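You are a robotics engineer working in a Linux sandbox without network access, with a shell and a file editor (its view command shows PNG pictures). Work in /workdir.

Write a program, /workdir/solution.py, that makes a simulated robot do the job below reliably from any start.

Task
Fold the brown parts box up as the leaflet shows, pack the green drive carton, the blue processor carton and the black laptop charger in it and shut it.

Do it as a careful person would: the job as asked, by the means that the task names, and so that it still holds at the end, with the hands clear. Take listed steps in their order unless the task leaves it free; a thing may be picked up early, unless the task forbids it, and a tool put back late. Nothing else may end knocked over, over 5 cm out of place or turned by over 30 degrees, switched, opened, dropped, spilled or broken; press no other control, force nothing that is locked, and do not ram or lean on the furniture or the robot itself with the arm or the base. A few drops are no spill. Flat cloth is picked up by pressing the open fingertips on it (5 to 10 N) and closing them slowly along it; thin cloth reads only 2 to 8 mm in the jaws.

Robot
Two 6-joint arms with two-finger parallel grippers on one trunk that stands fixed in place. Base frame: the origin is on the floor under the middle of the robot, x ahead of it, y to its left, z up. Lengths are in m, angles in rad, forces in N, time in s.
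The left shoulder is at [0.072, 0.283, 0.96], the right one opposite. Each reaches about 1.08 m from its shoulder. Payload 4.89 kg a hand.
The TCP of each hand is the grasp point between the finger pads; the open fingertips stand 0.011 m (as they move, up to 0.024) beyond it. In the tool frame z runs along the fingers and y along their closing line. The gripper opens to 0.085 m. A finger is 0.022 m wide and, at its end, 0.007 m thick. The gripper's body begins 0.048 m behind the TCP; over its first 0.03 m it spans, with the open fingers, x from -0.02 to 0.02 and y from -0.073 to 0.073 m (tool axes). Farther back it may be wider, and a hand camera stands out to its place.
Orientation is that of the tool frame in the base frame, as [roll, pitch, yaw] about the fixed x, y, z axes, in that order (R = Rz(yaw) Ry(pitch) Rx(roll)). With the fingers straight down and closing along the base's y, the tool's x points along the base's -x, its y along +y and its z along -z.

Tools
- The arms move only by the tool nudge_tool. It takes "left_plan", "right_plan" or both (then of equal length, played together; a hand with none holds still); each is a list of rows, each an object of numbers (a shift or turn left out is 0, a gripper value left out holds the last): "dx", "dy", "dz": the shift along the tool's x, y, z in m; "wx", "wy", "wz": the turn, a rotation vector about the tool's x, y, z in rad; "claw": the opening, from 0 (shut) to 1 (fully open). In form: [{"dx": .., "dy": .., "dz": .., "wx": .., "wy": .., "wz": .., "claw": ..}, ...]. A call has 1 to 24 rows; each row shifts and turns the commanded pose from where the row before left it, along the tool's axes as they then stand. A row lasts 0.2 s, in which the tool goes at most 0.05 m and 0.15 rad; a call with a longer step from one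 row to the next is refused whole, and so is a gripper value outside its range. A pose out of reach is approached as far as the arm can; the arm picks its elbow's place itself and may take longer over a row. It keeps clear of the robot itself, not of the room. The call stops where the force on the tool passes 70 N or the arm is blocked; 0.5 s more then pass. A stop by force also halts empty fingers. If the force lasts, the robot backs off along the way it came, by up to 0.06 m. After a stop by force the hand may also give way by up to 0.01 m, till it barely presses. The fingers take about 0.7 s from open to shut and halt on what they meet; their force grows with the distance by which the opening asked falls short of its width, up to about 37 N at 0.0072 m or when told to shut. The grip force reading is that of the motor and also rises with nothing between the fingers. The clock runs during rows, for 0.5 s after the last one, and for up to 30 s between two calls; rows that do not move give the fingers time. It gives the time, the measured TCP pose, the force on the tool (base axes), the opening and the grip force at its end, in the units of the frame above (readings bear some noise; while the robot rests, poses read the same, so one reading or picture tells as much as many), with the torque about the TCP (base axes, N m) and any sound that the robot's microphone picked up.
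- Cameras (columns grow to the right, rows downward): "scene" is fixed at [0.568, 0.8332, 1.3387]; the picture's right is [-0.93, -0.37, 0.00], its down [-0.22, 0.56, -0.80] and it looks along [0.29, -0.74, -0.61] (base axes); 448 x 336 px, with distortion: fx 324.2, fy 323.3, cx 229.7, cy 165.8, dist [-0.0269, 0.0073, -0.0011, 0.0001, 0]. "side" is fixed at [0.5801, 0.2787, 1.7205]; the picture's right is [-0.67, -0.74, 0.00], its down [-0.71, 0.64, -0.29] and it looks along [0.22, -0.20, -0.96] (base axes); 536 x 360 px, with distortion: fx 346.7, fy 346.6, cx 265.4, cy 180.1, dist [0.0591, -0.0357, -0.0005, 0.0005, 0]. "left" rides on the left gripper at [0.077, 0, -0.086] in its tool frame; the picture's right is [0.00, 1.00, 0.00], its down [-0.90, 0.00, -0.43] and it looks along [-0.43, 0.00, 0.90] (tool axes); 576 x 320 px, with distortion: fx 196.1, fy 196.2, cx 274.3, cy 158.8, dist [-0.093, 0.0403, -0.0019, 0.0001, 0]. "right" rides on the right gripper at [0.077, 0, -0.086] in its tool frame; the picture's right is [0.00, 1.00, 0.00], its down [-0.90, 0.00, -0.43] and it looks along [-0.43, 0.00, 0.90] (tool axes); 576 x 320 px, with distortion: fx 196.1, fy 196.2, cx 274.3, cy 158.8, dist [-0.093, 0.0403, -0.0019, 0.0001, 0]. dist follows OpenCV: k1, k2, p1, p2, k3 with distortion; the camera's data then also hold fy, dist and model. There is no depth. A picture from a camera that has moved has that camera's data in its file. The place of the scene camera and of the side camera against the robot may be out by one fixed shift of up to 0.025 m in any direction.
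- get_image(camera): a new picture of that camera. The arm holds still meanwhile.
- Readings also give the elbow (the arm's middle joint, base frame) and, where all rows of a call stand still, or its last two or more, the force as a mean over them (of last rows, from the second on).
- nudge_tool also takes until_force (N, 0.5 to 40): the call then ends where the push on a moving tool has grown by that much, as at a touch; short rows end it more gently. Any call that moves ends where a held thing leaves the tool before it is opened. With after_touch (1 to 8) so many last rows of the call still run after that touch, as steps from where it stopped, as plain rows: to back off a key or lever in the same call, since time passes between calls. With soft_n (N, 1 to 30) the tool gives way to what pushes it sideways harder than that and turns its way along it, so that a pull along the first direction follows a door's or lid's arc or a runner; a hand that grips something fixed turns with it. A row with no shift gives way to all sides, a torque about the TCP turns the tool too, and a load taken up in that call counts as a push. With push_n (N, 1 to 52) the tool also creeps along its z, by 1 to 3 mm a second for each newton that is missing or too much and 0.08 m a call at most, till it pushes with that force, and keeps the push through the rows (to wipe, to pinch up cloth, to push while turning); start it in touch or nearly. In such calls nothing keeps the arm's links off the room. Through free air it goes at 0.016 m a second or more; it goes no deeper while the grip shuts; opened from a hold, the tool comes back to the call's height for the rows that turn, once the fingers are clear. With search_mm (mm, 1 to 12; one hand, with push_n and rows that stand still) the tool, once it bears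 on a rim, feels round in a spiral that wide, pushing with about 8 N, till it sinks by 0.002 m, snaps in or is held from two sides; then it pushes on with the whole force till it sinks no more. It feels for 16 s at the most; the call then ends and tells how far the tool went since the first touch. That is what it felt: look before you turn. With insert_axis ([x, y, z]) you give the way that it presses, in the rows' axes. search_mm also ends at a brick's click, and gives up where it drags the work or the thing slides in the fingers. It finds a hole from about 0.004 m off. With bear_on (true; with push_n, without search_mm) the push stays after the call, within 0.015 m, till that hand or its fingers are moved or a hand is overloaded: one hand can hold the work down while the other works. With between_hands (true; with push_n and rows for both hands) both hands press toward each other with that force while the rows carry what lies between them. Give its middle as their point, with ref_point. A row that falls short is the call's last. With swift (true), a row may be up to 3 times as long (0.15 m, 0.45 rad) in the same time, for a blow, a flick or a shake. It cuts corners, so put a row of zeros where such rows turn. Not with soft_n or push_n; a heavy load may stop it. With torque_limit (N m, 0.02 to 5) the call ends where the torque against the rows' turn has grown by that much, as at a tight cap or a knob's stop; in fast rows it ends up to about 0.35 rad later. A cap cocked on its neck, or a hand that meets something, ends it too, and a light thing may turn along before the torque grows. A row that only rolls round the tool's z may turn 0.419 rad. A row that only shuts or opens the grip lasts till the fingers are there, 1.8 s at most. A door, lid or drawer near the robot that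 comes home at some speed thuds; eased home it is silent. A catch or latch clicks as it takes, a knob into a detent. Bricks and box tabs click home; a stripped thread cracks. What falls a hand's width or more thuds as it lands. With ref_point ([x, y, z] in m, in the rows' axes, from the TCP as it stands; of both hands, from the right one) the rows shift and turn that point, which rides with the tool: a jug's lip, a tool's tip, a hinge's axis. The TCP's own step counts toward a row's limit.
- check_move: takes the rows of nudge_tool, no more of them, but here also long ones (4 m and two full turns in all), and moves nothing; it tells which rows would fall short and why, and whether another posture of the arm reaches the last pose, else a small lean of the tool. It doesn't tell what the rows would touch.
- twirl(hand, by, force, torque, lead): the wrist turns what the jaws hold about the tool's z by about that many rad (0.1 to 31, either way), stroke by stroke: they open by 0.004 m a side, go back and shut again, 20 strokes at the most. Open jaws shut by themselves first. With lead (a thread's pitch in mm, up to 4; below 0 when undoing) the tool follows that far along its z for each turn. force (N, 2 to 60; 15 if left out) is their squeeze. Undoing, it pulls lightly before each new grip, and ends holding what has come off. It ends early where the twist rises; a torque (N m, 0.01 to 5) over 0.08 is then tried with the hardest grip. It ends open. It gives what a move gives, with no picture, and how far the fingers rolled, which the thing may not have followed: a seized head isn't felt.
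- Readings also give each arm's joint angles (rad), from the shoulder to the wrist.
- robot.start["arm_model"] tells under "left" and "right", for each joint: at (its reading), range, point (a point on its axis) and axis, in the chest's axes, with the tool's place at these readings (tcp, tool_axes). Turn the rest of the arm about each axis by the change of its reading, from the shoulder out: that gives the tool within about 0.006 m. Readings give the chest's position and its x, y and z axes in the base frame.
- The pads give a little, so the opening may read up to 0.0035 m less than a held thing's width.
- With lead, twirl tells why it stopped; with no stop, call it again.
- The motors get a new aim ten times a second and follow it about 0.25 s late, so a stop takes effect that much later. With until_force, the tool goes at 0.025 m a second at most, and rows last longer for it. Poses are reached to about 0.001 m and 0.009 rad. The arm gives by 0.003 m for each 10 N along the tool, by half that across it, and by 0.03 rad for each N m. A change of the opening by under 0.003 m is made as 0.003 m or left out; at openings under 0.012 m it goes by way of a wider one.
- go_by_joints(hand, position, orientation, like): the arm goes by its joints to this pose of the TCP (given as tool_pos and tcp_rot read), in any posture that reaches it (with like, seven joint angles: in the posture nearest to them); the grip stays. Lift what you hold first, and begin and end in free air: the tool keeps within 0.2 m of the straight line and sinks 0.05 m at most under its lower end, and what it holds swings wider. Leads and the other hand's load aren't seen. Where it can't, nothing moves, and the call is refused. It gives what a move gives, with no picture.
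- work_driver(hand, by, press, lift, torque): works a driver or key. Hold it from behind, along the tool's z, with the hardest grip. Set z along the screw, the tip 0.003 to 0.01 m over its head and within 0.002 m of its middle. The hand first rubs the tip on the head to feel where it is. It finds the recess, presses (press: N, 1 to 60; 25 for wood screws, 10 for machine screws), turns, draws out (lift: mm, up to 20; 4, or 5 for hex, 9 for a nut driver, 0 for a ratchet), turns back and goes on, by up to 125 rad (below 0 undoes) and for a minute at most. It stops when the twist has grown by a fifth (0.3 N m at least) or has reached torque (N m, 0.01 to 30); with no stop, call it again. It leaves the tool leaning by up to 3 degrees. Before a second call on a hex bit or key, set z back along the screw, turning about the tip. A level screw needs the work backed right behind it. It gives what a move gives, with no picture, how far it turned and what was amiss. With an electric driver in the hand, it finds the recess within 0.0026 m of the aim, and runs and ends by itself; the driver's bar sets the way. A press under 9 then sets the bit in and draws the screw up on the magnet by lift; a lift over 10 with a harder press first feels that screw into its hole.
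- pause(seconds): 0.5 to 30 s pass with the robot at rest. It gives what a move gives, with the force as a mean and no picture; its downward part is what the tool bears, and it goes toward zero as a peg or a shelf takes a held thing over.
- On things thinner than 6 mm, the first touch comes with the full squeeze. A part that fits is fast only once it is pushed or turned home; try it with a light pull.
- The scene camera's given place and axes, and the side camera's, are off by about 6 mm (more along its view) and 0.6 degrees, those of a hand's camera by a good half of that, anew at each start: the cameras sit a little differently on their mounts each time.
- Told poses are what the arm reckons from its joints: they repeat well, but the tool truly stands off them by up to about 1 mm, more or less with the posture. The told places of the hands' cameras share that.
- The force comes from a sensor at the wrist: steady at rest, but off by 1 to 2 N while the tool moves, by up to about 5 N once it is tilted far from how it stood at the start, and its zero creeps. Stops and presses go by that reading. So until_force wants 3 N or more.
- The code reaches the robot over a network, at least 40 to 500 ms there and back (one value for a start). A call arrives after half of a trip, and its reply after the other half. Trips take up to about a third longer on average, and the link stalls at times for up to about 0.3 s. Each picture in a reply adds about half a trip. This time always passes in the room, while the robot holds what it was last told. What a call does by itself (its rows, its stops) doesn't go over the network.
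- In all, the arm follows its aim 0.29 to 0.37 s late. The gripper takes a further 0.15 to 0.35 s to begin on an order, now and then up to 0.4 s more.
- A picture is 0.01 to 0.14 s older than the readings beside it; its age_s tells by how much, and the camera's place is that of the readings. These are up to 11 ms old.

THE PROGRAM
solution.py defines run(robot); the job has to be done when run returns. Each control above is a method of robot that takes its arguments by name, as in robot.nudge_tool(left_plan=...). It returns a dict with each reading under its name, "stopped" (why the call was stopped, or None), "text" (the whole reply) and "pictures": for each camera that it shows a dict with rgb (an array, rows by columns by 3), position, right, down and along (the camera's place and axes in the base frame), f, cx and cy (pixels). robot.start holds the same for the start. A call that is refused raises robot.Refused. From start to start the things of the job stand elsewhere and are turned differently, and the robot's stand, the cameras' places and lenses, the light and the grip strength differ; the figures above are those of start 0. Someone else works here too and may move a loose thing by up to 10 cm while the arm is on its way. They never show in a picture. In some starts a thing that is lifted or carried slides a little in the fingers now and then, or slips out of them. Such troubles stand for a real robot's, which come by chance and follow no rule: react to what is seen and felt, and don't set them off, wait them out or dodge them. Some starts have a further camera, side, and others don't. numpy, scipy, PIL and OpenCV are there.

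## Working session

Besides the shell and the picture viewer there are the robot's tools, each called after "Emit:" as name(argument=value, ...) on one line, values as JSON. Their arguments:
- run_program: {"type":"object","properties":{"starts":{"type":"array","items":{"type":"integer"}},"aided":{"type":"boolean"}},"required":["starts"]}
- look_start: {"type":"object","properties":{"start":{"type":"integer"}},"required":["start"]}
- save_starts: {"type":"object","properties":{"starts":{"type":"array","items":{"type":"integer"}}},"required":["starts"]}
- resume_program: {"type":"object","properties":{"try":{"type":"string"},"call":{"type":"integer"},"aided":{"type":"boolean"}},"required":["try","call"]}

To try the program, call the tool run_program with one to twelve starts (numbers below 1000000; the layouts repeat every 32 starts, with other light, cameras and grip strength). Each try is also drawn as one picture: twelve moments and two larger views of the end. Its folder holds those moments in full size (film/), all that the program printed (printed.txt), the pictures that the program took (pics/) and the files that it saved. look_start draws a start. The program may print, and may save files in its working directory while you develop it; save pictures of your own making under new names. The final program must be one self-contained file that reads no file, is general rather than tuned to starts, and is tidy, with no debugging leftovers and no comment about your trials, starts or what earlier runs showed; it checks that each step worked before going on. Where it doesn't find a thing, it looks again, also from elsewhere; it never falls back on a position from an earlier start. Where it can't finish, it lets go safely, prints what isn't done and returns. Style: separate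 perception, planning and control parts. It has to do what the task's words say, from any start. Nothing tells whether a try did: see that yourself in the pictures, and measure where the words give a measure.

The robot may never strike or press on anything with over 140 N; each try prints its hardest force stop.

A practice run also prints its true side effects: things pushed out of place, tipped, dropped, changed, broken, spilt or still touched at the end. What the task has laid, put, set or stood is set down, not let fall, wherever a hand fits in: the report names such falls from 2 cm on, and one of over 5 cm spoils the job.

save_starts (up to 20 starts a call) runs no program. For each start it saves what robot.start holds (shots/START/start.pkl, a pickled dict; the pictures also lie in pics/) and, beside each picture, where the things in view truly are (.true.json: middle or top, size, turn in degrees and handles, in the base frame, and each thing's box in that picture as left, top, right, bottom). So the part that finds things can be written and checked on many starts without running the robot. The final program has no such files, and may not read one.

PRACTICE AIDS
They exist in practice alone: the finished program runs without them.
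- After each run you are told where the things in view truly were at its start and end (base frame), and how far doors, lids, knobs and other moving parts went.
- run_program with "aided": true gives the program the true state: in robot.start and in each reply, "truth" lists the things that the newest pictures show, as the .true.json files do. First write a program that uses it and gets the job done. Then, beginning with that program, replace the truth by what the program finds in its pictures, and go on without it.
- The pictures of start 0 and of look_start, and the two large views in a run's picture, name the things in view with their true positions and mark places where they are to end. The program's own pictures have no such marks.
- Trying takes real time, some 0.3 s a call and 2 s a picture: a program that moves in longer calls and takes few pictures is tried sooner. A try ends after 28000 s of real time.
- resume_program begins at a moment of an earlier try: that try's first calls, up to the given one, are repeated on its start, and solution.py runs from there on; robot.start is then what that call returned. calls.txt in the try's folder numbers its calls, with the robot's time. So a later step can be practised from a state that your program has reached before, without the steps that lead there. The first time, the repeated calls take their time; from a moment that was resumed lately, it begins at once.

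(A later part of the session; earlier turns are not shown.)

```bash
cd /workdir && cat dev/src/3_*.py
```

```text
# ======================================================================================
# Planning
# ======================================================================================

FULL_GAP = 85.0
FLANK = 11.0                # half a finger's width
CAMERA = np.array([77.0, 0.0, -86.0])
SHELF = (215.0, -25.0)      # the shelf fills what lies beyond this x and right of this y of the bench
OVERHANG_PLACE = 58.0       # the box's middle from the bench's edge: its near side then hangs over
DRAG_LAG = 7.0              # by how far a dragging fingertip trails its aim
CARRY_HEIGHT = 72.0         # of a carried thing's underside, which clears the walls
# What the fingers keep off in the box's frame: the tray, widened for their knuckles, and the open lid.
TRAY_OBSTACLES = (rectangle(-108, 108, -94, 90), rectangle(-150, 150, 50, 240))

Grasp = namedtuple('Grasp', 'frame gap')


class Way(namedtuple('Way', 'tip turn gap asked', defaults=(0.0, None))):
    """A waypoint: the point between the fingertips' ends at the opening `gap`, and the hand's attitude.

    `asked` is the opening asked of the fingers, where that is another.
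    """

    def moved(self, by):
        return self._replace(tip=np.add(self.tip, by))

    def at_height(self, z):
        return self._replace(tip=np.append(self.tip[:2], z))

    def drawn_back(self, by):
        return self.moved(-by * self.turn[:, 2])

    def asking(self, opening):
        return self._replace(asked=opening)


def attitude(yaw=0.0, lean=0.0, toward=0.0):
    """Fingers down, turned by `yaw`; the hand's back then leans toward the bearing `toward`.

    At yaw 0 the camera is on the robot's side and the fingers close along y.
    """
    return about(about(UP, toward) @ Y, lean) @ about(UP, yaw) @ np.diag([-1.0, 1.0, -1.0])


def tool_pose(frame, way):
    turn = frame.turn @ way.turn
    return frame.world(way.tip) - tip_reach(way.gap) * turn[:, 2], turn


class Arm:
    """Where an arm's links go for a pose of its tool."""

    def __init__(self, model, chest):
        points = 1000 * (np.array(model['point']) + chest)
        across, roll = np.array(model['axis'][1]), np.array(model['axis'][6])
        self.shoulder = points[0]
        self.offset = (points[5] - points[0]) @ across
        self.upper = np.linalg.norm(np.cross(points[3] - points[1], across))
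        self.fore = np.linalg.norm(np.cross(points[4] - points[3], across))
        self.wrist = np.linalg.norm(np.cross(points[6] - points[5], roll))
        self.hand = abs((1000 * (np.array(model['tcp']) + chest) - points[5]) @ roll)

    def posture(self, tcp, turn):
        """The stretch that the arm has to spare, its wrist's roll, and balls (middle, radius) round its links."""
        middle = tcp - self.hand * turn[:, 2]
        reach = middle - self.shoulder
        bearing = np.arctan2(reach[1], reach[0]) - np.arcsin(self.offset / np.hypot(*reach[:2]))
        across = np.array([-np.sin(bearing), np.cos(bearing), 0.0])
        back = np.cross(across, turn[:, 2])
        back /= np.linalg.norm(back)
        fore_end = middle + self.wrist * back - self.offset * across
        spare = self.upper + self.fore - np.linalg.norm(fore_end - self.shoulder)
        roll = np.degrees(np.arccos(np.clip(back @ turn[:, 0], -1, 1)))
        balls = [(fore_end, 72), (middle + self.wrist * back, 60), (middle, 60), (tcp + turn @ CAMERA, 32),
                 (tcp - 120 * turn[:, 2], 45)] + [(tcp + turn @ [0, side * 60, -62], 22) for side in (-1, 1)]
        balls += [(fore_end + share * (self.shoulder - fore_end), 50) for share in (0.08, 0.16, 0.24)]
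        return spare, roll, balls

    def leeway(self, bench, frame, ways):
        """How far the arm stays from its limits and from the shelf at the worst of these waypoints."""
        margins = []
        for way in ways:
            spare, roll, balls = self.posture(*tool_pose(frame, way))
            margins += [spare - 3, 165 - roll]
            for middle, radius in balls:
                x, y, _ = bench.local(middle)
                margins.append(np.hypot(max(SHELF[0] - x, 0), max(y - SHELF[1], 0)) - radius - 10)
        return min(margins)


def outline_of(polygons, spacing=14.0):
    return np.vstack([along_outline(corners, spacing)[0] for corners in polygons])[:, :2]


def placed(points, places):
    """Flat points, moved to each of the places (x, y, yaw)."""
    places = np.asarray(places, float)
    turned = (points[:, 0] + 1j * points[:, 1]) * np.exp(1j * np.radians(places[..., 2:]))
    return np.stack([turned.real, turned.imag], -1) + places[..., None, :2]


def choose_place(clearance, bench, polygons, wanted_y):
    """A place at the bench's edge where this outline is free, near the base frame's `wanted_y`."""
    places = np.array([(OVERHANG_PLACE, y, 0.0) for y in np.arange(200.0, 600.0, 2)])
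    room = clearance.at(placed(outline_of(polygons), places)).min(1)
    best = np.argmax(np.minimum(room, 22) - 0.03 * abs(places[:, 1] + bench.y - wanted_y))
    if room[best] < -8:
        raise Setback("there is no room for the box at the bench's edge")
    return places[best]


def folding_place(clearance, bench):
    """Where the flat blank is folded, with room for the fingers beside it."""
    fingers = rectangle(-180, 180, -135, 135)
    return choose_place(clearance, bench, [panel.corners for panel in PANELS.values()] + [fingers], 160.0)


def packing_place(clearance, bench):
    """Where the tray gets its lid and is packed, with room for the fingers at both ends."""
    return choose_place(clearance, bench, [rectangle(-100, 100, -112, 340), rectangle(-165, 165, 190, 270)], 110.0)


def plan_slide(clearance, start, goal):
    """Places (x, y, yaw) by which the blank slides from start to goal past the obstacles, in short turns."""
    def shifted(places, by):
        return np.concatenate([placed(np.array([[0.0, by]]), places)[..., 0, :], places[..., 2:]], -1)

    start, goal = shifted(np.array(start), BLANK_MIDDLE), shifted(np.array(goal), BLANK_MIDDLE)
    goal[2] = start[2] + wrap(goal[2] - start[2])
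    outline = outline_of([panel.corners for name, panel in PANELS.items() if name != 'floor'], 25.0) - [0, BLANK_MIDDLE]
    weights = np.array([1.0, 1.0, 2.5])

    def cost(routes):
        legs = np.diff(routes, axis=1)
        places = routes[:, :-1, None] + legs[:, :, None] * np.linspace(0.02, 0.98, 14)[:, None]
        points = placed(outline, places)
        room = clearance.at(points.reshape(-1, len(outline), 2)).min(1).reshape(places.shape[:3])
        room = np.minimum(room, places[..., 0] - 30)
        length = np.linalg.norm(legs * weights, axis=2)
        return np.sum(length * np.mean(1 + (np.maximum(20 - room, 0) / 6) ** 3, axis=2), axis=1)

    random = np.random.default_rng(0)
    route = np.linspace(start, goal, 4)
    for spread in (70, 50, 35, 25, 15, 10):
        routes = np.tile(route, (300, 1, 1))
        routes[1:, 1:3] += random.normal(size=(299, 2, 3)) * [spread, spread, spread * (0.1 + abs(goal - start)[2] / 200)]
        route = routes[np.argmin(cost(routes))]
    stops = [start]
    for corner in route[1:]:
        pieces = int(abs(corner - stops[-1])[2] // 30) + 1
        stops += list(np.linspace(stops[-1], corner, pieces + 1)[1:])
    return shifted(np.array(stops), -BLANK_MIDDLE)


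def slide_fingers(places):
    """Two points of the blank, left and right of its middle, that stay on the bench at all these places."""
    yaw = np.mean([places[0][2], places[-1][2]])
    polygons = [np.float32(panel.corners) for panel in PANELS.values()]
    ring = np.array([spoke(X, angle)[[0, 2]] for angle in range(0, 360, 45)]) * 22

    def usable(point):
        on_card = all(any(cv2.pointPolygonTest(corners, tuple(map(float, point + offset)), False) >= 0
                          for corners in polygons) for offset in ring)
        return on_card and placed(point[None], places)[:, 0, 0].min() > 25

    fingers = {}
    for side, sign in (('left', 1), ('right', -1)):
        options = [np.array([0, BLANK_MIDDLE]) + placed(np.array([[x, sign * y]]), [0, 0, -yaw])[0]
                   for y in (115, 100, 85) for x in (0, 25, -25, 50)]
        fingers[side] = next(filter(usable, options), None)
        if fingers[side] is None:
            raise Setback('the blank hangs too far over the edge')
    return fingers


def plan_drag(arms, bench, stops):
    """Waypoints in the bench's frame for the two fingertips that take the blank through the stops."""
    places = np.vstack([np.linspace(start, end, 5)[:-1] for start, end in zip(stops, stops[1:])] + [stops[-1]])
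    paths = {}
    for side, point in slide_fingers(places).items():
        track = placed(point[None], places)[:, 0]
        last_leg = track[-1] - track[-2]
        track = np.vstack([track, track[-1] + DRAG_LAG * last_leg / max(np.linalg.norm(last_leg), 0.5)])
        turns = [attitude(0, 15, 90)] if side == 'left' else [
            attitude(0, lean, toward) for lean, toward in ((15, -90), (0, 0), (15, -150), (30, -150), (40, -170))]
        options = [[Way(np.append(spot, 0), turn) for spot in track] for turn in turns]
        paths[side] = max(options, key=lambda path: min(arms[side].leeway(bench, bench, path), 20))
    return paths


def room_for(points, obstacles):
    """The least distance from the points to the obstacles, each a frame and a rectangle in it."""
    gaps = [np.inf]
    for frame, corners in obstacles:
        low, high = np.min(corners, axis=0), np.max(corners, axis=0)
        beyond = np.maximum(low - frame.local(points)[:, :2], frame.local(points)[:, :2] - high)
        gaps.append(np.min(np.linalg.norm(np.maximum(beyond, 0), axis=1) + np.minimum(beyond.max(1), 0)))
    return min(gaps)


def lies_inside(thing, box, frame):
    """Whether the thing is in the tray, clear of where the lid's wings and flap go."""
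    x, y, _ = box.local(frame.world(slab(thing.corners, 0))).T
    return abs(x).max() < 83 and y.min() > -60 and y.max() < 74


def holding(thing):
    """The hand with the thing between its fingers, in the frame of a grasp."""
    return Way(thing.grip_height * UP, attitude(), thing.grip, thing.grip - thing.squeeze)


def plan_grasp(arm, bench, thing, frame, obstacles, margin=0.0):
    """The best upright grasp of the thing, or None."""
    options = []
    for yaw in thing.grip_yaw + np.arange(0.0, 360.0, thing.period):
        hand = frame.child(0, 0, yaw)
        for gap in np.minimum(thing.grip + np.array([20.0, 11.0]), FULL_GAP):
            ways = [Way([0, 0, z], attitude(), gap) for z in (thing.grip_height, 85)]
            fingers = np.vstack([along_outline(rectangle(-FLANK, FLANK, side * gap / 2, side * (gap / 2 + 10)), 5.0)[0]
                                 for side in (-1, 1)])
            room = room_for(hand.world(fingers), obstacles)
            if room > 3 + margin and arm.leeway(bench, hand, ways) > margin:
                options.append((min(room, 10) + gap / 4 - abs(wrap(hand.yaw - bench.yaw - 60)) / 60, Grasp(hand, gap)))
    return max(options, default=(0, None))[1]


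def plan_fetch(arm, bench, box, thing, frame, obstacles):
    """Where a fingertip can draw the thing so that it can be grasped, and the hand's attitude; or None."""
    start = bench.place_of(frame)
    outline = along_outline(thing.corners, 10.0)[0]
    least = min(room_for(frame.world(outline), obstacles) - 1.0, 6.0)
    spots = np.array(list(itertools.product(np.arange(55.0, 330.0, 15), np.arange(60.0, 480.0, 15))))
    spots = spots[np.argsort(np.linalg.norm(spots - start[:2], axis=1))]
    for margin, spot in itertools.product((18.0, 6.0), spots):
        goal = bench.child(*spot, start[2])
        if box.local(goal.origin)[1] > 0 or room_for(goal.world(outline), obstacles) < margin:
            continue
        path = [bench.child(*place, start[2]) for place in np.linspace(start[:2], spot, 12)]
        if plan_grasp(arm, bench, thing, goal, obstacles, margin) is None:
            continue
        if room_for(np.vstack([stop.world(outline) for stop in path]), obstacles) < least:
            continue
        for lean, toward in itertools.product((15, 25, 35, 45, 52), (180, 150, 210)):
            turn = attitude(-90, lean, toward)
            ways = [Way([*place, thing.height + z], turn) for place in (start[:2], spot) for z in (0, 70)]
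            if arm.leeway(bench, bench, ways) > 8:
                return goal, turn
    return None


class Crease(namedtuple('Crease', 'name hinge out length turn over radius rest')):
    """Waypoints for a fingertip that bends a flat panel up and over its hinge.

    Card springs back, so the panel is pressed to the angle `over`, at `radius`, to `rest` at about a right angle.
    """

    def beside(self, z):
        return Way(self.hinge + self.out * (self.length + FLANK + 6) + z * UP, self.turn)

    def at_edge(self, angle, bite, z):
        return Way(self.hinge + FLANK * self.out + (self.length - bite) * spoke(self.out, angle) + z * UP, self.turn)

    def on_face(self, angle):
        return Way(self.hinge + FLANK * self.out + self.radius * spoke(self.out, angle)
                   + CARD / 2 * (UP + spoke(self.out, angle - 90)), self.turn)

    def bend_at(self, tip):
        run, rise = (tip - self.hinge) @ self.out - FLANK, tip[2] - CARD / 2
        return np.degrees(np.arctan2(rise, run) + CARD / 2 / np.hypot(run, rise))


def side_crease(name, side):
    return Crease(name, side * HALF_WIDTH * X + 35 * Y, side * X, WALL, attitude(), 148, 40, 89)


def wing_crease(name, side):
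    return Crease(name, side * LID_HALF_WIDTH * X + 230 * Y, side * X, TUCK, attitude(), 146, 33, 86)


def flap_crease():
    return Crease('flap', FLAP_HINGE * Y, Y, TUCK, attitude(-90), 168, 33, 102)


def ear_ways(side, end, turn):
    """The open fingers sweep an ear round till they straddle it and its side wall. Gives the way in and out."""
    gap, low = 42.0, 18.0

    def way(inward, outward, z=low):
        return Way(np.array([side * (HALF_WIDTH - inward), end * (EAR_HINGE + outward), z]), turn, gap)

    def sin_cos(angle):
        return np.sin(np.radians(angle)), np.cos(np.radians(angle))

    sweep = [way(44 * sin - 1.5 * cos - 12 - gap / 2, 44 * cos + 1.5 * sin + FLANK)
             for sin, cos in map(sin_cos, (-25, 0, 15, 30, 45, 60, 75, 90))]
    for radius, (sin, cos) in zip((33, 35, 38), map(sin_cos, (105, 120, 135))):
        sweep.append(way(radius * sin + 1 - gap / 2, radius * cos + 1.5 + FLANK))
    return [way(-62, 48, 80), way(-62, 48)] + sweep + [way(2.5, -22)], sweep[:5:-1] + [way(8, 30, 80)]


LEVEL = about(Y, -90) @ attitude(-90)


def front_grip(front, top, gap, x=-74.0):
    """The level hand, round the overhanging end of the inner wall, with the front wall and its top so bent."""
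    inner = front + top + (4 if top else 0)
    point = (-HALF_DEPTH * Y + CARD / 2 * UP + WALL * spoke(-Y, front) + WALL_TOP * spoke(-Y, front + top)
             + 32 * spoke(-Y, inner))
    return Way(point + x * X, about(X, -inner) @ LEVEL, gap)


def roll_ways():
    """A fingertip stands the front wall up and rolls its upper half inward. Gives the way in and out."""
    top = -77 * Y + 52.5 * UP
    arc = [top + 38 * spoke(-Y, angle) + 1.5 * spoke(-Y, angle - 90) for angle in np.arange(105, 186, 8)]
    ahead = [(0, -165, 110), (0, -160, 72), (0, -135, 76), (0, -115, 84), (0, -95, 89), (0, -75, 90)]
    inward = ahead + arc + [(0, -38, 44), (0, -39, 40), (0, -40, 36)]
    outward = [(0, -38, 54), (0, -50, 75), (0, -80, 95), (0, -90, 120)]
    return [[Way(np.array(point) - 8 * Y, attitude()) for point in path] for path in (inward, outward)]


def pliers_way(slope):
    """One finger outside the front wall, the other on the inner wall, which slopes down by this angle."""
    inner = -69.5 * Y + 52.5 * UP + 33 * spoke(Y, -slope) + 1.5 * spoke(Y, 90 - slope)
    lean = np.interp(slope, [-23, 0, 25, 50, 70, 90], [38, 28, 18, 9, 3, 0])
    gap = (inner[1] + 78) / np.cos(np.radians(lean))
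    return Way(inner - gap / 2 * spoke(Y, lean), attitude(0, lean, -90), gap)


def front_pinch(lean=0.0, z=20.0):
    """The fingers shut on the doubled front wall."""
    return Way(np.array([0, -72, z]), attitude(0, lean, -90), 10.0, 0.0)


def tipped(way, tilt):
    """The waypoint, carried along as the box tips over its floor's back edge."""
    return way._replace(tip=folded('floor', {'floor': tilt}, way.tip), turn=about(-X, tilt) @ way.turn)


def back_hook(angle, inward=12.0):
    """A slanting fingertip under the overhanging end of the back wall, which is raised by `angle`."""
    slant = 45.0
    point = HALF_DEPTH * Y + CARD / 2 * UP + 34 * spoke(Y, angle) - (HALF_WIDTH - inward) * X
    drop = np.interp(angle, [0, 45, 90], [inward + 9, inward + 9, 0]) * UP
    behind = np.interp(angle, [0, 45, 90], [0, 6, 10]) * Y
    return Way(point - drop + behind, attitude(0, slant, 180))


def lid_push(back, lid, radius, lean, depth=0.0):
    """A finger whose flank, `depth` above its tip, touches the lid's outside at `radius` from its hinge."""
    point = (HALF_DEPTH * Y + CARD / 2 * UP + WALL * spoke(Y, back) + radius * spoke(Y, back + lid)
             - CARD / 2 * spoke(Y, back + lid + 90))
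    return Way(point + FLANK * spoke(Y, -lean) - depth * spoke(Y, 90 - lean), attitude(-90, lean, 90))


# Arguments of lid_push.
SHUTTING_SWEEP = ((15, 0, 141, 22, 18), (28, 2, 141, 26, 18), (38, 8, 142, 30, 16), (45, 13, 142, 30, 14),
                  (55, 20, 142, 30, 10), (65, 22, 130, 30), (75, 26, 105, 28), (85, 34, 90, 25), (90, 45, 90, 20),
                  (90, 55, 100, 18), (90, 62, 106, 16), (90, 69, 112, 15), (90, 75, 118, 15), (90, 81, 122, 15),
                  (90, 86, 124, 15), (90, 90, 125, 15))
```

```bash
cd /workdir && cat dev/src/4_*.py dev/spy.py dev/e.py dev/last
```

```text
# ======================================================================================
# Control
# ======================================================================================

SIDES = ('left', 'right')
ROWS_A_CALL = 24
STIFFNESS = 2.5             # N per mm by which a pressing hand is commanded on


class Hands:
    """Moves the two hands through waypoints, and reads their forces and cameras."""

    def __init__(self, robot):
        self.robot, self.reply = robot, robot.start
        self.aim = {side: self.pose(side) for side in SIDES}
        self.zero = {side: np.zeros(3) for side in SIDES}
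        self.mounts = {side: np.zeros(6) for side in SIDES}
        self.bearing = {}
        self.clicks = 0

    def pose(self, side):
        return (1000 * np.array(self.reply[side + '_tool_pos']),
                Rotation.from_euler('xyz', self.reply[side + '_tcp_rot']).as_matrix())

    def gap(self, side):
        return float(np.clip(1000 * self.reply[side + '_finger_gap'], 0, FULL_GAP))

    def way(self, side, frame):
        """Where the hand is, as a waypoint."""
        tcp, turn = self.pose(side)
        return Way(frame.local(tcp + tip_reach(self.gap(side)) * turn[:, 2]), frame.turn.T @ turn, self.gap(side))

    def force(self, side, frame):
        """The force on the hand since it last hovered."""
        return (np.array(self.reply[side + '_contact_force']) - self.zero[side]) @ frame.turn

    def look(self, side):
        picture = self.robot.get_image(camera=side)['pictures'][side]
        return View(picture, self.mounts[side], *self.pose(side), self.gap(side))

    def wait(self, seconds):
        self.take(self.robot.pause(seconds=seconds))

    def take(self, reply):
        self.reply = reply
        self.clicks += sum(line.count('click') for line in reply['text'].splitlines() if 'heard' in line)

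    def move(self, frame, left=None, right=None, step=40.0, settle=0, carrying=False, **options):
        """Takes the hands through waypoints, by at most `step` a row. Tells whether a touch ended it."""
        paths = {side: [ways] if isinstance(ways, Way) else list(ways)
                 for side, ways in zip(SIDES, (left, right)) if ways is not None}
        self.bearing = {side: spot for side, spot in self.bearing.items() if side not in paths}
        count = max(map(len, paths.values()))
        goals = [{side: (*tool_pose(frame, way), min((way.gap if way.asked is None else way.asked) / FULL_GAP, 1))
                  for side, way in zip(paths, (ways[min(i, len(ways) - 1)] for ways in paths.values()))}
                 for i in range(count)]
        goals += goals[-1:] * settle
        interruptions = 0
        while goals:
            goals = self.subdivide(goals, step)
            batch, goals = goals[:ROWS_A_CALL], goals[ROWS_A_CALL:]
            self.take(self.robot.nudge_tool(**{side + '_plan': self.rows(side, batch) for side in paths}, **options))
            stopped = self.reply['stopped']
            for side in paths:
                self.aim[side] = self.pose(side) if stopped else batch[-1][side][:2]
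            short = [side for side in paths if any(f'{side} hand out of reach' in key for key in self.reply)]
            if short and not self.nearly_there(short, batch[-1]):
                raise Setback(f'the {short[0]} hand cannot reach there')
            if not stopped:
                continue
            if 'left the tool' in stopped and carrying:
                raise Setback('the thing slipped out of the fingers')
            if 'left the tool' in stopped and interruptions < 4:
                row = re.search(r'row (\d+)', stopped)
                goals = batch[int(row.group(1)) - 1 if row else -1:] + goals
                interruptions += 1
            elif 'until_force' in options and 'as much as was asked' in stopped:
                return True
            else:
                raise Setback(stopped)
        return False

    def nearly_there(self, sides, goal):
        for side in sides:
            self.aim[side] = self.pose(side)
        return all(np.linalg.norm(self.aim[side][0] - goal[side][0]) < 6 for side in sides)

    def subdivide(self, goals, step):
        """Puts poses between the goals, so that each is one row from the last."""
        last, poses = dict(self.aim), []
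        for goal in goals:
            shift = {side: goal[side][0] - last[side][0] for side in goal}
            twist = {side: Rotation.from_matrix(last[side][1].T @ goal[side][1]).as_rotvec() for side in goal}
            count = int(np.ceil(max([1.0] + [np.linalg.norm(by) / step - 1e-6 for by in shift.values()]
                                    + [np.linalg.norm(by) / 0.14 - 1e-6 for by in twist.values()])))
            for share in np.arange(1, count + 1) / count:
                poses.append({side: (last[side][0] + share * shift[side],
                                     last[side][1] @ Rotation.from_rotvec(share * twist[side]).as_matrix(), goal[side][2])
                              for side in goal})
            last.update(goal)
        return poses

    def rows(self, side, poses):
        (tcp, turn), rows = self.aim[side], []
        for pose in poses:
            values = [*turn.T @ (pose[side][0] - tcp) / 1000,
                      *Rotation.from_matrix(turn.T @ pose[side][1]).as_rotvec(), pose[side][2]]
            rows.append({key: round(float(value), 7)
                         for key, value in zip(('dx', 'dy', 'dz', 'wx', 'wy', 'wz', 'claw'), values)})
            tcp, turn = pose[side][:2]
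        return rows

    def hover(self, frame, left=None, right=None, step=40.0):
        """Goes to rest in free air; there the commanded pose and the force's zero are read anew."""
        self.move(frame, left, right, step, settle=2)
        for side, ways in zip(SIDES, (left, right)):
            if ways is not None:
                self.aim[side] = self.pose(side)
                self.zero[side] = np.array(self.reply[side + '_contact_force'])

    def press(self, side, frame, way, direction, force, travel):
        """Shifts the hand from `way` along `direction` till it presses with `force`. Gives the shift."""
        shift = 0.0
        for _ in range(4):
            missing = force + self.force(side, frame) @ direction
            wanted = float(np.clip(shift + missing / STIFFNESS, -travel, travel))
            if abs(missing) < 0.7 + 0.1 * force or wanted == shift:
                break
            shift = wanted
            self.move(frame, **{side: way.moved(shift * direction)}, step=2)
        return shift

    def hold(self, side, frame, spot, turn, force):
        """Bears down on a spot with the shut fingers, and stays so while the other hand works."""
        if self.bearing.get(side) == spot and self.force(side, frame)[2] > 0.6 * force:
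            return
        way = Way(np.array(spot, float), turn)
        self.rise(side, frame, way.tip[2] + 90)
        self.move(frame, **{side: way.moved(100 * UP)})
        self.hover(frame, **{side: way.moved(15 * UP)}, step=15)
        self.move(frame, **{side: way}, step=8)
        eased = [way.moved(-by * X) for by in (0, 0, 0, 0, 0, 1.3, 2.7, 4, 4, 4, 4)]
        self.move(frame, **{side: eased}, push_n=force, bear_on=True, insert_axis=[float(v) for v in turn.T @ -UP])
        if self.force(side, frame)[2] < 0.6 * force or abs(self.way(side, frame).tip[2] - way.tip[2] + 3) > 9:
            raise Setback("the hand doesn't bear on the box")
        self.bearing[side] = spot

    def rise(self, side, frame, height, opening=None):
        """Goes straight up to this height, if the hand is lower."""
        way = self.way(side, frame).asking(opening)
        if way.tip[2] < height - 12:
            self.aim[side] = self.pose(side)
            bears = side in self.bearing
            self.hover(frame, **{side: way.at_height(height + 16 * bears)}, step=10 if bears else 40)

    def release(self, side, frame):
        """Opens fingers that grip something by a little."""
        if self.gap(side) > 2 and self.reply[side + '_finger_force'] > 3:
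            self.aim[side] = self.pose(side)
            self.move(frame, **{side: self.way(side, frame).asking(self.gap(side) + 12)}, settle=3)


# ======== DEV ONLY ========
import sys, json, time, traceback
ABBR={'left side':'Ls','right side':'Rs','left front ear':'Lfe','right front ear':'Rfe','left back ear':'Lbe','right back ear':'Rbe','front wall':'fw','wall top':'wt','inner wall':'iw','back wall':'bw','lid':'lid','lid flap':'flap','left lid wing':'Lw','right lid wing':'Rw'}
def LOG(*a):
    with open('log.txt','a') as o: print(*a,file=o)
def V(v,n=1): return '['+' '.join('%.*f'%(n,a) for a in v)+']'
class Spy:
    def __init__(s,robot,n0=0):
        s.robot=robot; s.start=robot.start; s.Refused=robot.Refused; s.n=n0; s.T={}; s.last={}; s.job=None; s.see(robot.start); s.clock=0
    def see(s,r):
        s.now={t['name'].replace('brown parts box ',''):t for t in r.get('truth',[])}; s.T.update(s.now)
    def where(s):
        f=sys._getframe(2)
        while f and not (f.f_locals.get('self') is s.job and s.job is not None): f=f.f_back
        return '%s:%d'%(f.f_code.co_name,f.f_lineno-JOB0) if f else ''
    def ch(s,k,v,tol):
        v=np.array(v,float)
        if k in s.last and np.all(np.abs(v-s.last[k])<tol): return False
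        s.last[k]=v; return True
    def __getattr__(s,name):
        def call(**kw):
            r=getattr(s.robot,name)(**kw); s.n+=1; s.see(r); out=[]
            B=s.job.box or Frame(0,0,740.,0)
            if 'left_tool_pos' in r:
                s.clock=r['clock']
                for h in SIDES:
                    g=r[h+'_finger_gap']*1e3; R=Rotation.from_euler('xyz',r[h+'_tcp_rot']).as_matrix()
                    tip=B.local(1000*np.array(r[h+'_tool_pos'])+R[:,2]*tip_reach(min(max(g,0),85))); F=(np.array(r[h+'_contact_force'])-s.job.hands.zero[h])@B.turn
                    if s.ch(h,list(tip)+list(F/2)+[g],1.5 if h+'_plan' in kw else 4): out.append(h[0].upper()+V(tip)+(V(F) if np.linalg.norm(F)>1.2 else '')+('g%.1f'%g if g>.5 else '')+('/%.0fN'%r[h+'_finger_force'] if g>.5 and r[h+'_finger_force']>3 else ''))
            out+=['%s=%.0f'%(v,s.now[k]['now']) for k,v in ABBR.items() if k in s.now and s.ch(k,[s.now[k]['now']],1.5)]
            b=s.now.get('brown parts box')
            if b is not None:
                v=list(B.local(np.array(b['centre'])*1000))+[wrap(b['yaw']-B.yaw),b['tilt']]
                if s.ch('box',v,1.3): out.append('box'+V(v,0))
            for t in THINGS:
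                b=s.now.get(t.name)
                if b is not None and s.ch(t.name,list(np.array(b['centre'])*1000)+[b['yaw'],b['tilt']],3): out.append(t.colour+V(list(B.local(np.array(b['centre'])*1000))+[wrap(b['yaw']-B.yaw),b['tilt']],0))
            extra=[l[:150] for l in r['text'].split('\n') if not l.startswith(('left_','right_','chest','left joints','right joints','clock','taken','hardest press','stops so far','left mean','right mean'))] if name!='get_image' else [kw['camera']+' pic']
            if out or (extra and name!='get_image') or name=='pause': LOG('#%d %s'%(s.n,s.where()),' '.join(out),' '.join(extra).replace('the force on the tool changed by as much as was asked; the commanded pose now l','touch ')[:90])
            return r
        return call
JOB0=Job.__init__.__code__.co_firstlineno
def state_of(job):
    return dict(bench=list(job.bench or []),box=list(job.box or []),bends=dict(job.bends),mounts={k:list(v) for k,v in job.hands.mounts.items()},pp=list(job.packing_place) if job.packing_place is not None else None,packed={t.colour:list(f) for t,f in job.things.items()},bearing=job.hands.bearing,zero={k:list(v) for k,v in job.hands.zero.items()})
def restore(job,st):
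    job.bench=Frame(*st['bench']); job.box=Frame(*st['box']); job.bends=st['bends']; job.bends.update({k:v for k,v in {'top':80,'inner':99}.items() if st['k']>10}); job.bends.update({k:88 for k in job.bends if 'ear' in k}); job.packing_place=np.array(st['pp'])
    for k,v in st['mounts'].items(): job.hands.mounts[k][:]=v
    job.things={t:Frame(*st['packed'][t.colour]) for t in THINGS if t.colour in st['packed']}
    job.hands.bearing={k:tuple(v) for k,v in st['bearing'].items()}; job.hands.zero={k:np.array(v) for k,v in st['zero'].items()}
_looks=looks_bent; _fit=fit_box; _cal=calibrate; _look=Hands.look
def looks_bent(views,frame,bends,name):
    sc=np.array([card_cover(views,frame,{**bends,name:a}) for a in np.arange(bends[name]+15,-8,-15)]); ok=_looks(views,frame,bends,name)
    LOG('   looks',name,'%.0f'%bends[name],'OK' if ok else 'NO',V(sc-sc[:3].max(),0)); return ok or LENIENT
def fit_box(views,frame,bends,loose=()):
    t=time.process_time(); f=_fit(views,frame,bends,loose); b=SPY.T.get('brown parts box')
    LOG('   fit moved',V(frame.place_of(f.frame)),'true',V(f.frame.place_of(Frame(b['centre'][0]*1e3,b['centre'][1]*1e3,740,b['yaw']))) if b else '','sup %.2f'%support(f),' '.join('%s=%.0f'%(''.join(w[0] for w in k.split()) if ' ' in k else k,v) for k,v in f.bends.items() if k in loose),'%.1fs'%(time.process_time()-t))
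    FITS.append(dict(n=SPY.n,views=[v.n for v in views],frame=list(frame),bends=dict(bends),mounts=[list(v.mount) for v in views],truth={k:(t.get('now'),t.get('centre'),t.get('yaw')) for k,t in SPY.T.items()}))
    json.dump(FITS,open('fits.json','w'))
    return f
def calibrate(groups,mounts):
    t=time.process_time(); fr=_cal(groups,mounts); b=SPY.T.get('brown parts box')
    LOG('   calib',*[V(list(m[:3])+list(np.degrees(m[3:])),2) for m in mounts.values()],'true',V(fr[-1].place_of(Frame(b['centre'][0]*1e3,b['centre'][1]*1e3,740,b['yaw']))) if b else '','%.1fs'%(time.process_time()-t)); return fr
def look(self,side):
    v=_look(self,side); v.n=SPY.n; LOOKS[SPY.n]=dict(side=side,tcp=list(self.pose(side)[0]),turn=self.pose(side)[1].tolist(),gap=self.gap(side),mount=list(v.mount)); json.dump(LOOKS,open('looks.json','w')); return v
Hands.look=look
_find=find_thing; _fitt=fit_thing; QS=[]
def fit_thing(*a):
    r=_fitt(*a); QS.append(r[0]); return r
def find_thing(views,thing,area,xs,ys):
    QS.clear(); t=time.process_time(); f=_find(views,thing,area,xs,ys); b=SPY.T.get(thing.name); e=''
    if f and b: e=f.place_of(Frame(b['centre'][0]*1e3,b['centre'][1]*1e3,740,b['yaw'])); e[2]=wrap(e[2],thing.period); e=V(e)
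    LOG('   find',thing.colour,'q',V(QS,2),e if f else 'NONE'); return f
find_thing=find_thing
FITS=[]; LOOKS={}
_print=print
def print(*a,**k):
    _print(*a,**k)
    if not k: LOG('!!',*a)
def run(robot):
    global SPY
    SPY=spy=Spy(robot,RESUME['n'] if RESUME else 0); job=spy.job=Job(spy); steps=job.steps(); states={}
    if RESUME: restore(job,RESUME)
    for k,(title,step) in enumerate(steps):
        if k<(RESUME['k'] if RESUME else 0): continue
        states[k]=dict(state_of(job),n=spy.n,k=k); json.dump(states,open('states.json','w'))
        if k>=UNTIL: break
        LOG('== %d %s (t=%.0f) bench %s box %s'%(k,title,spy.clock,V(job.bench or []),V(job.box or [])))
        try: job.attempt(step)
        except (Setback,robot.Refused) as e:
            print('STOPPED at',k,title,':',e); job.let_go(); return
        except Exception:
            LOG(traceback.format_exc()); raise
    LOG('== end t=%.0f'%spy.clock,' '.join('%s=%.0f'%(v,spy.T[k]['now']) for k,v in ABBR.items() if k in spy.T))
import sys
def sub(f,a,b,n=1):
    p='/workdir/dev/'+({'1':'src/1_shapes.py','2':'src/2_perception.py','3':'src/3_planning.py','4':'src/4_control.py','5':'src/5_job.py'}.get(f,f)); s=open(p).read()
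    assert s.count(a)==n,(f,s.count(a),a); open(p,'w').write(s.replace(a,b))
def between(f,a,b,new):
    p='/workdir/dev/'+({'1':'src/1_shapes.py','2':'src/2_perception.py','3':'src/3_planning.py','4':'src/4_control.py','5':'src/5_job.py'}.get(f,f)); s=open(p).read()
    assert s.count(a)==1,(f,s.count(a),a); i=s.index(a); j=s.index(b,i+1) if b else len(s); open(p,'w').write(s[:i]+new+s[j:])
#!/bin/bash
cd /workdir; d=$(ls -d runs/* | tail -1); echo $d; cat $d/log.txt; tail -5 $d/printed.txt 2>/dev/null
```

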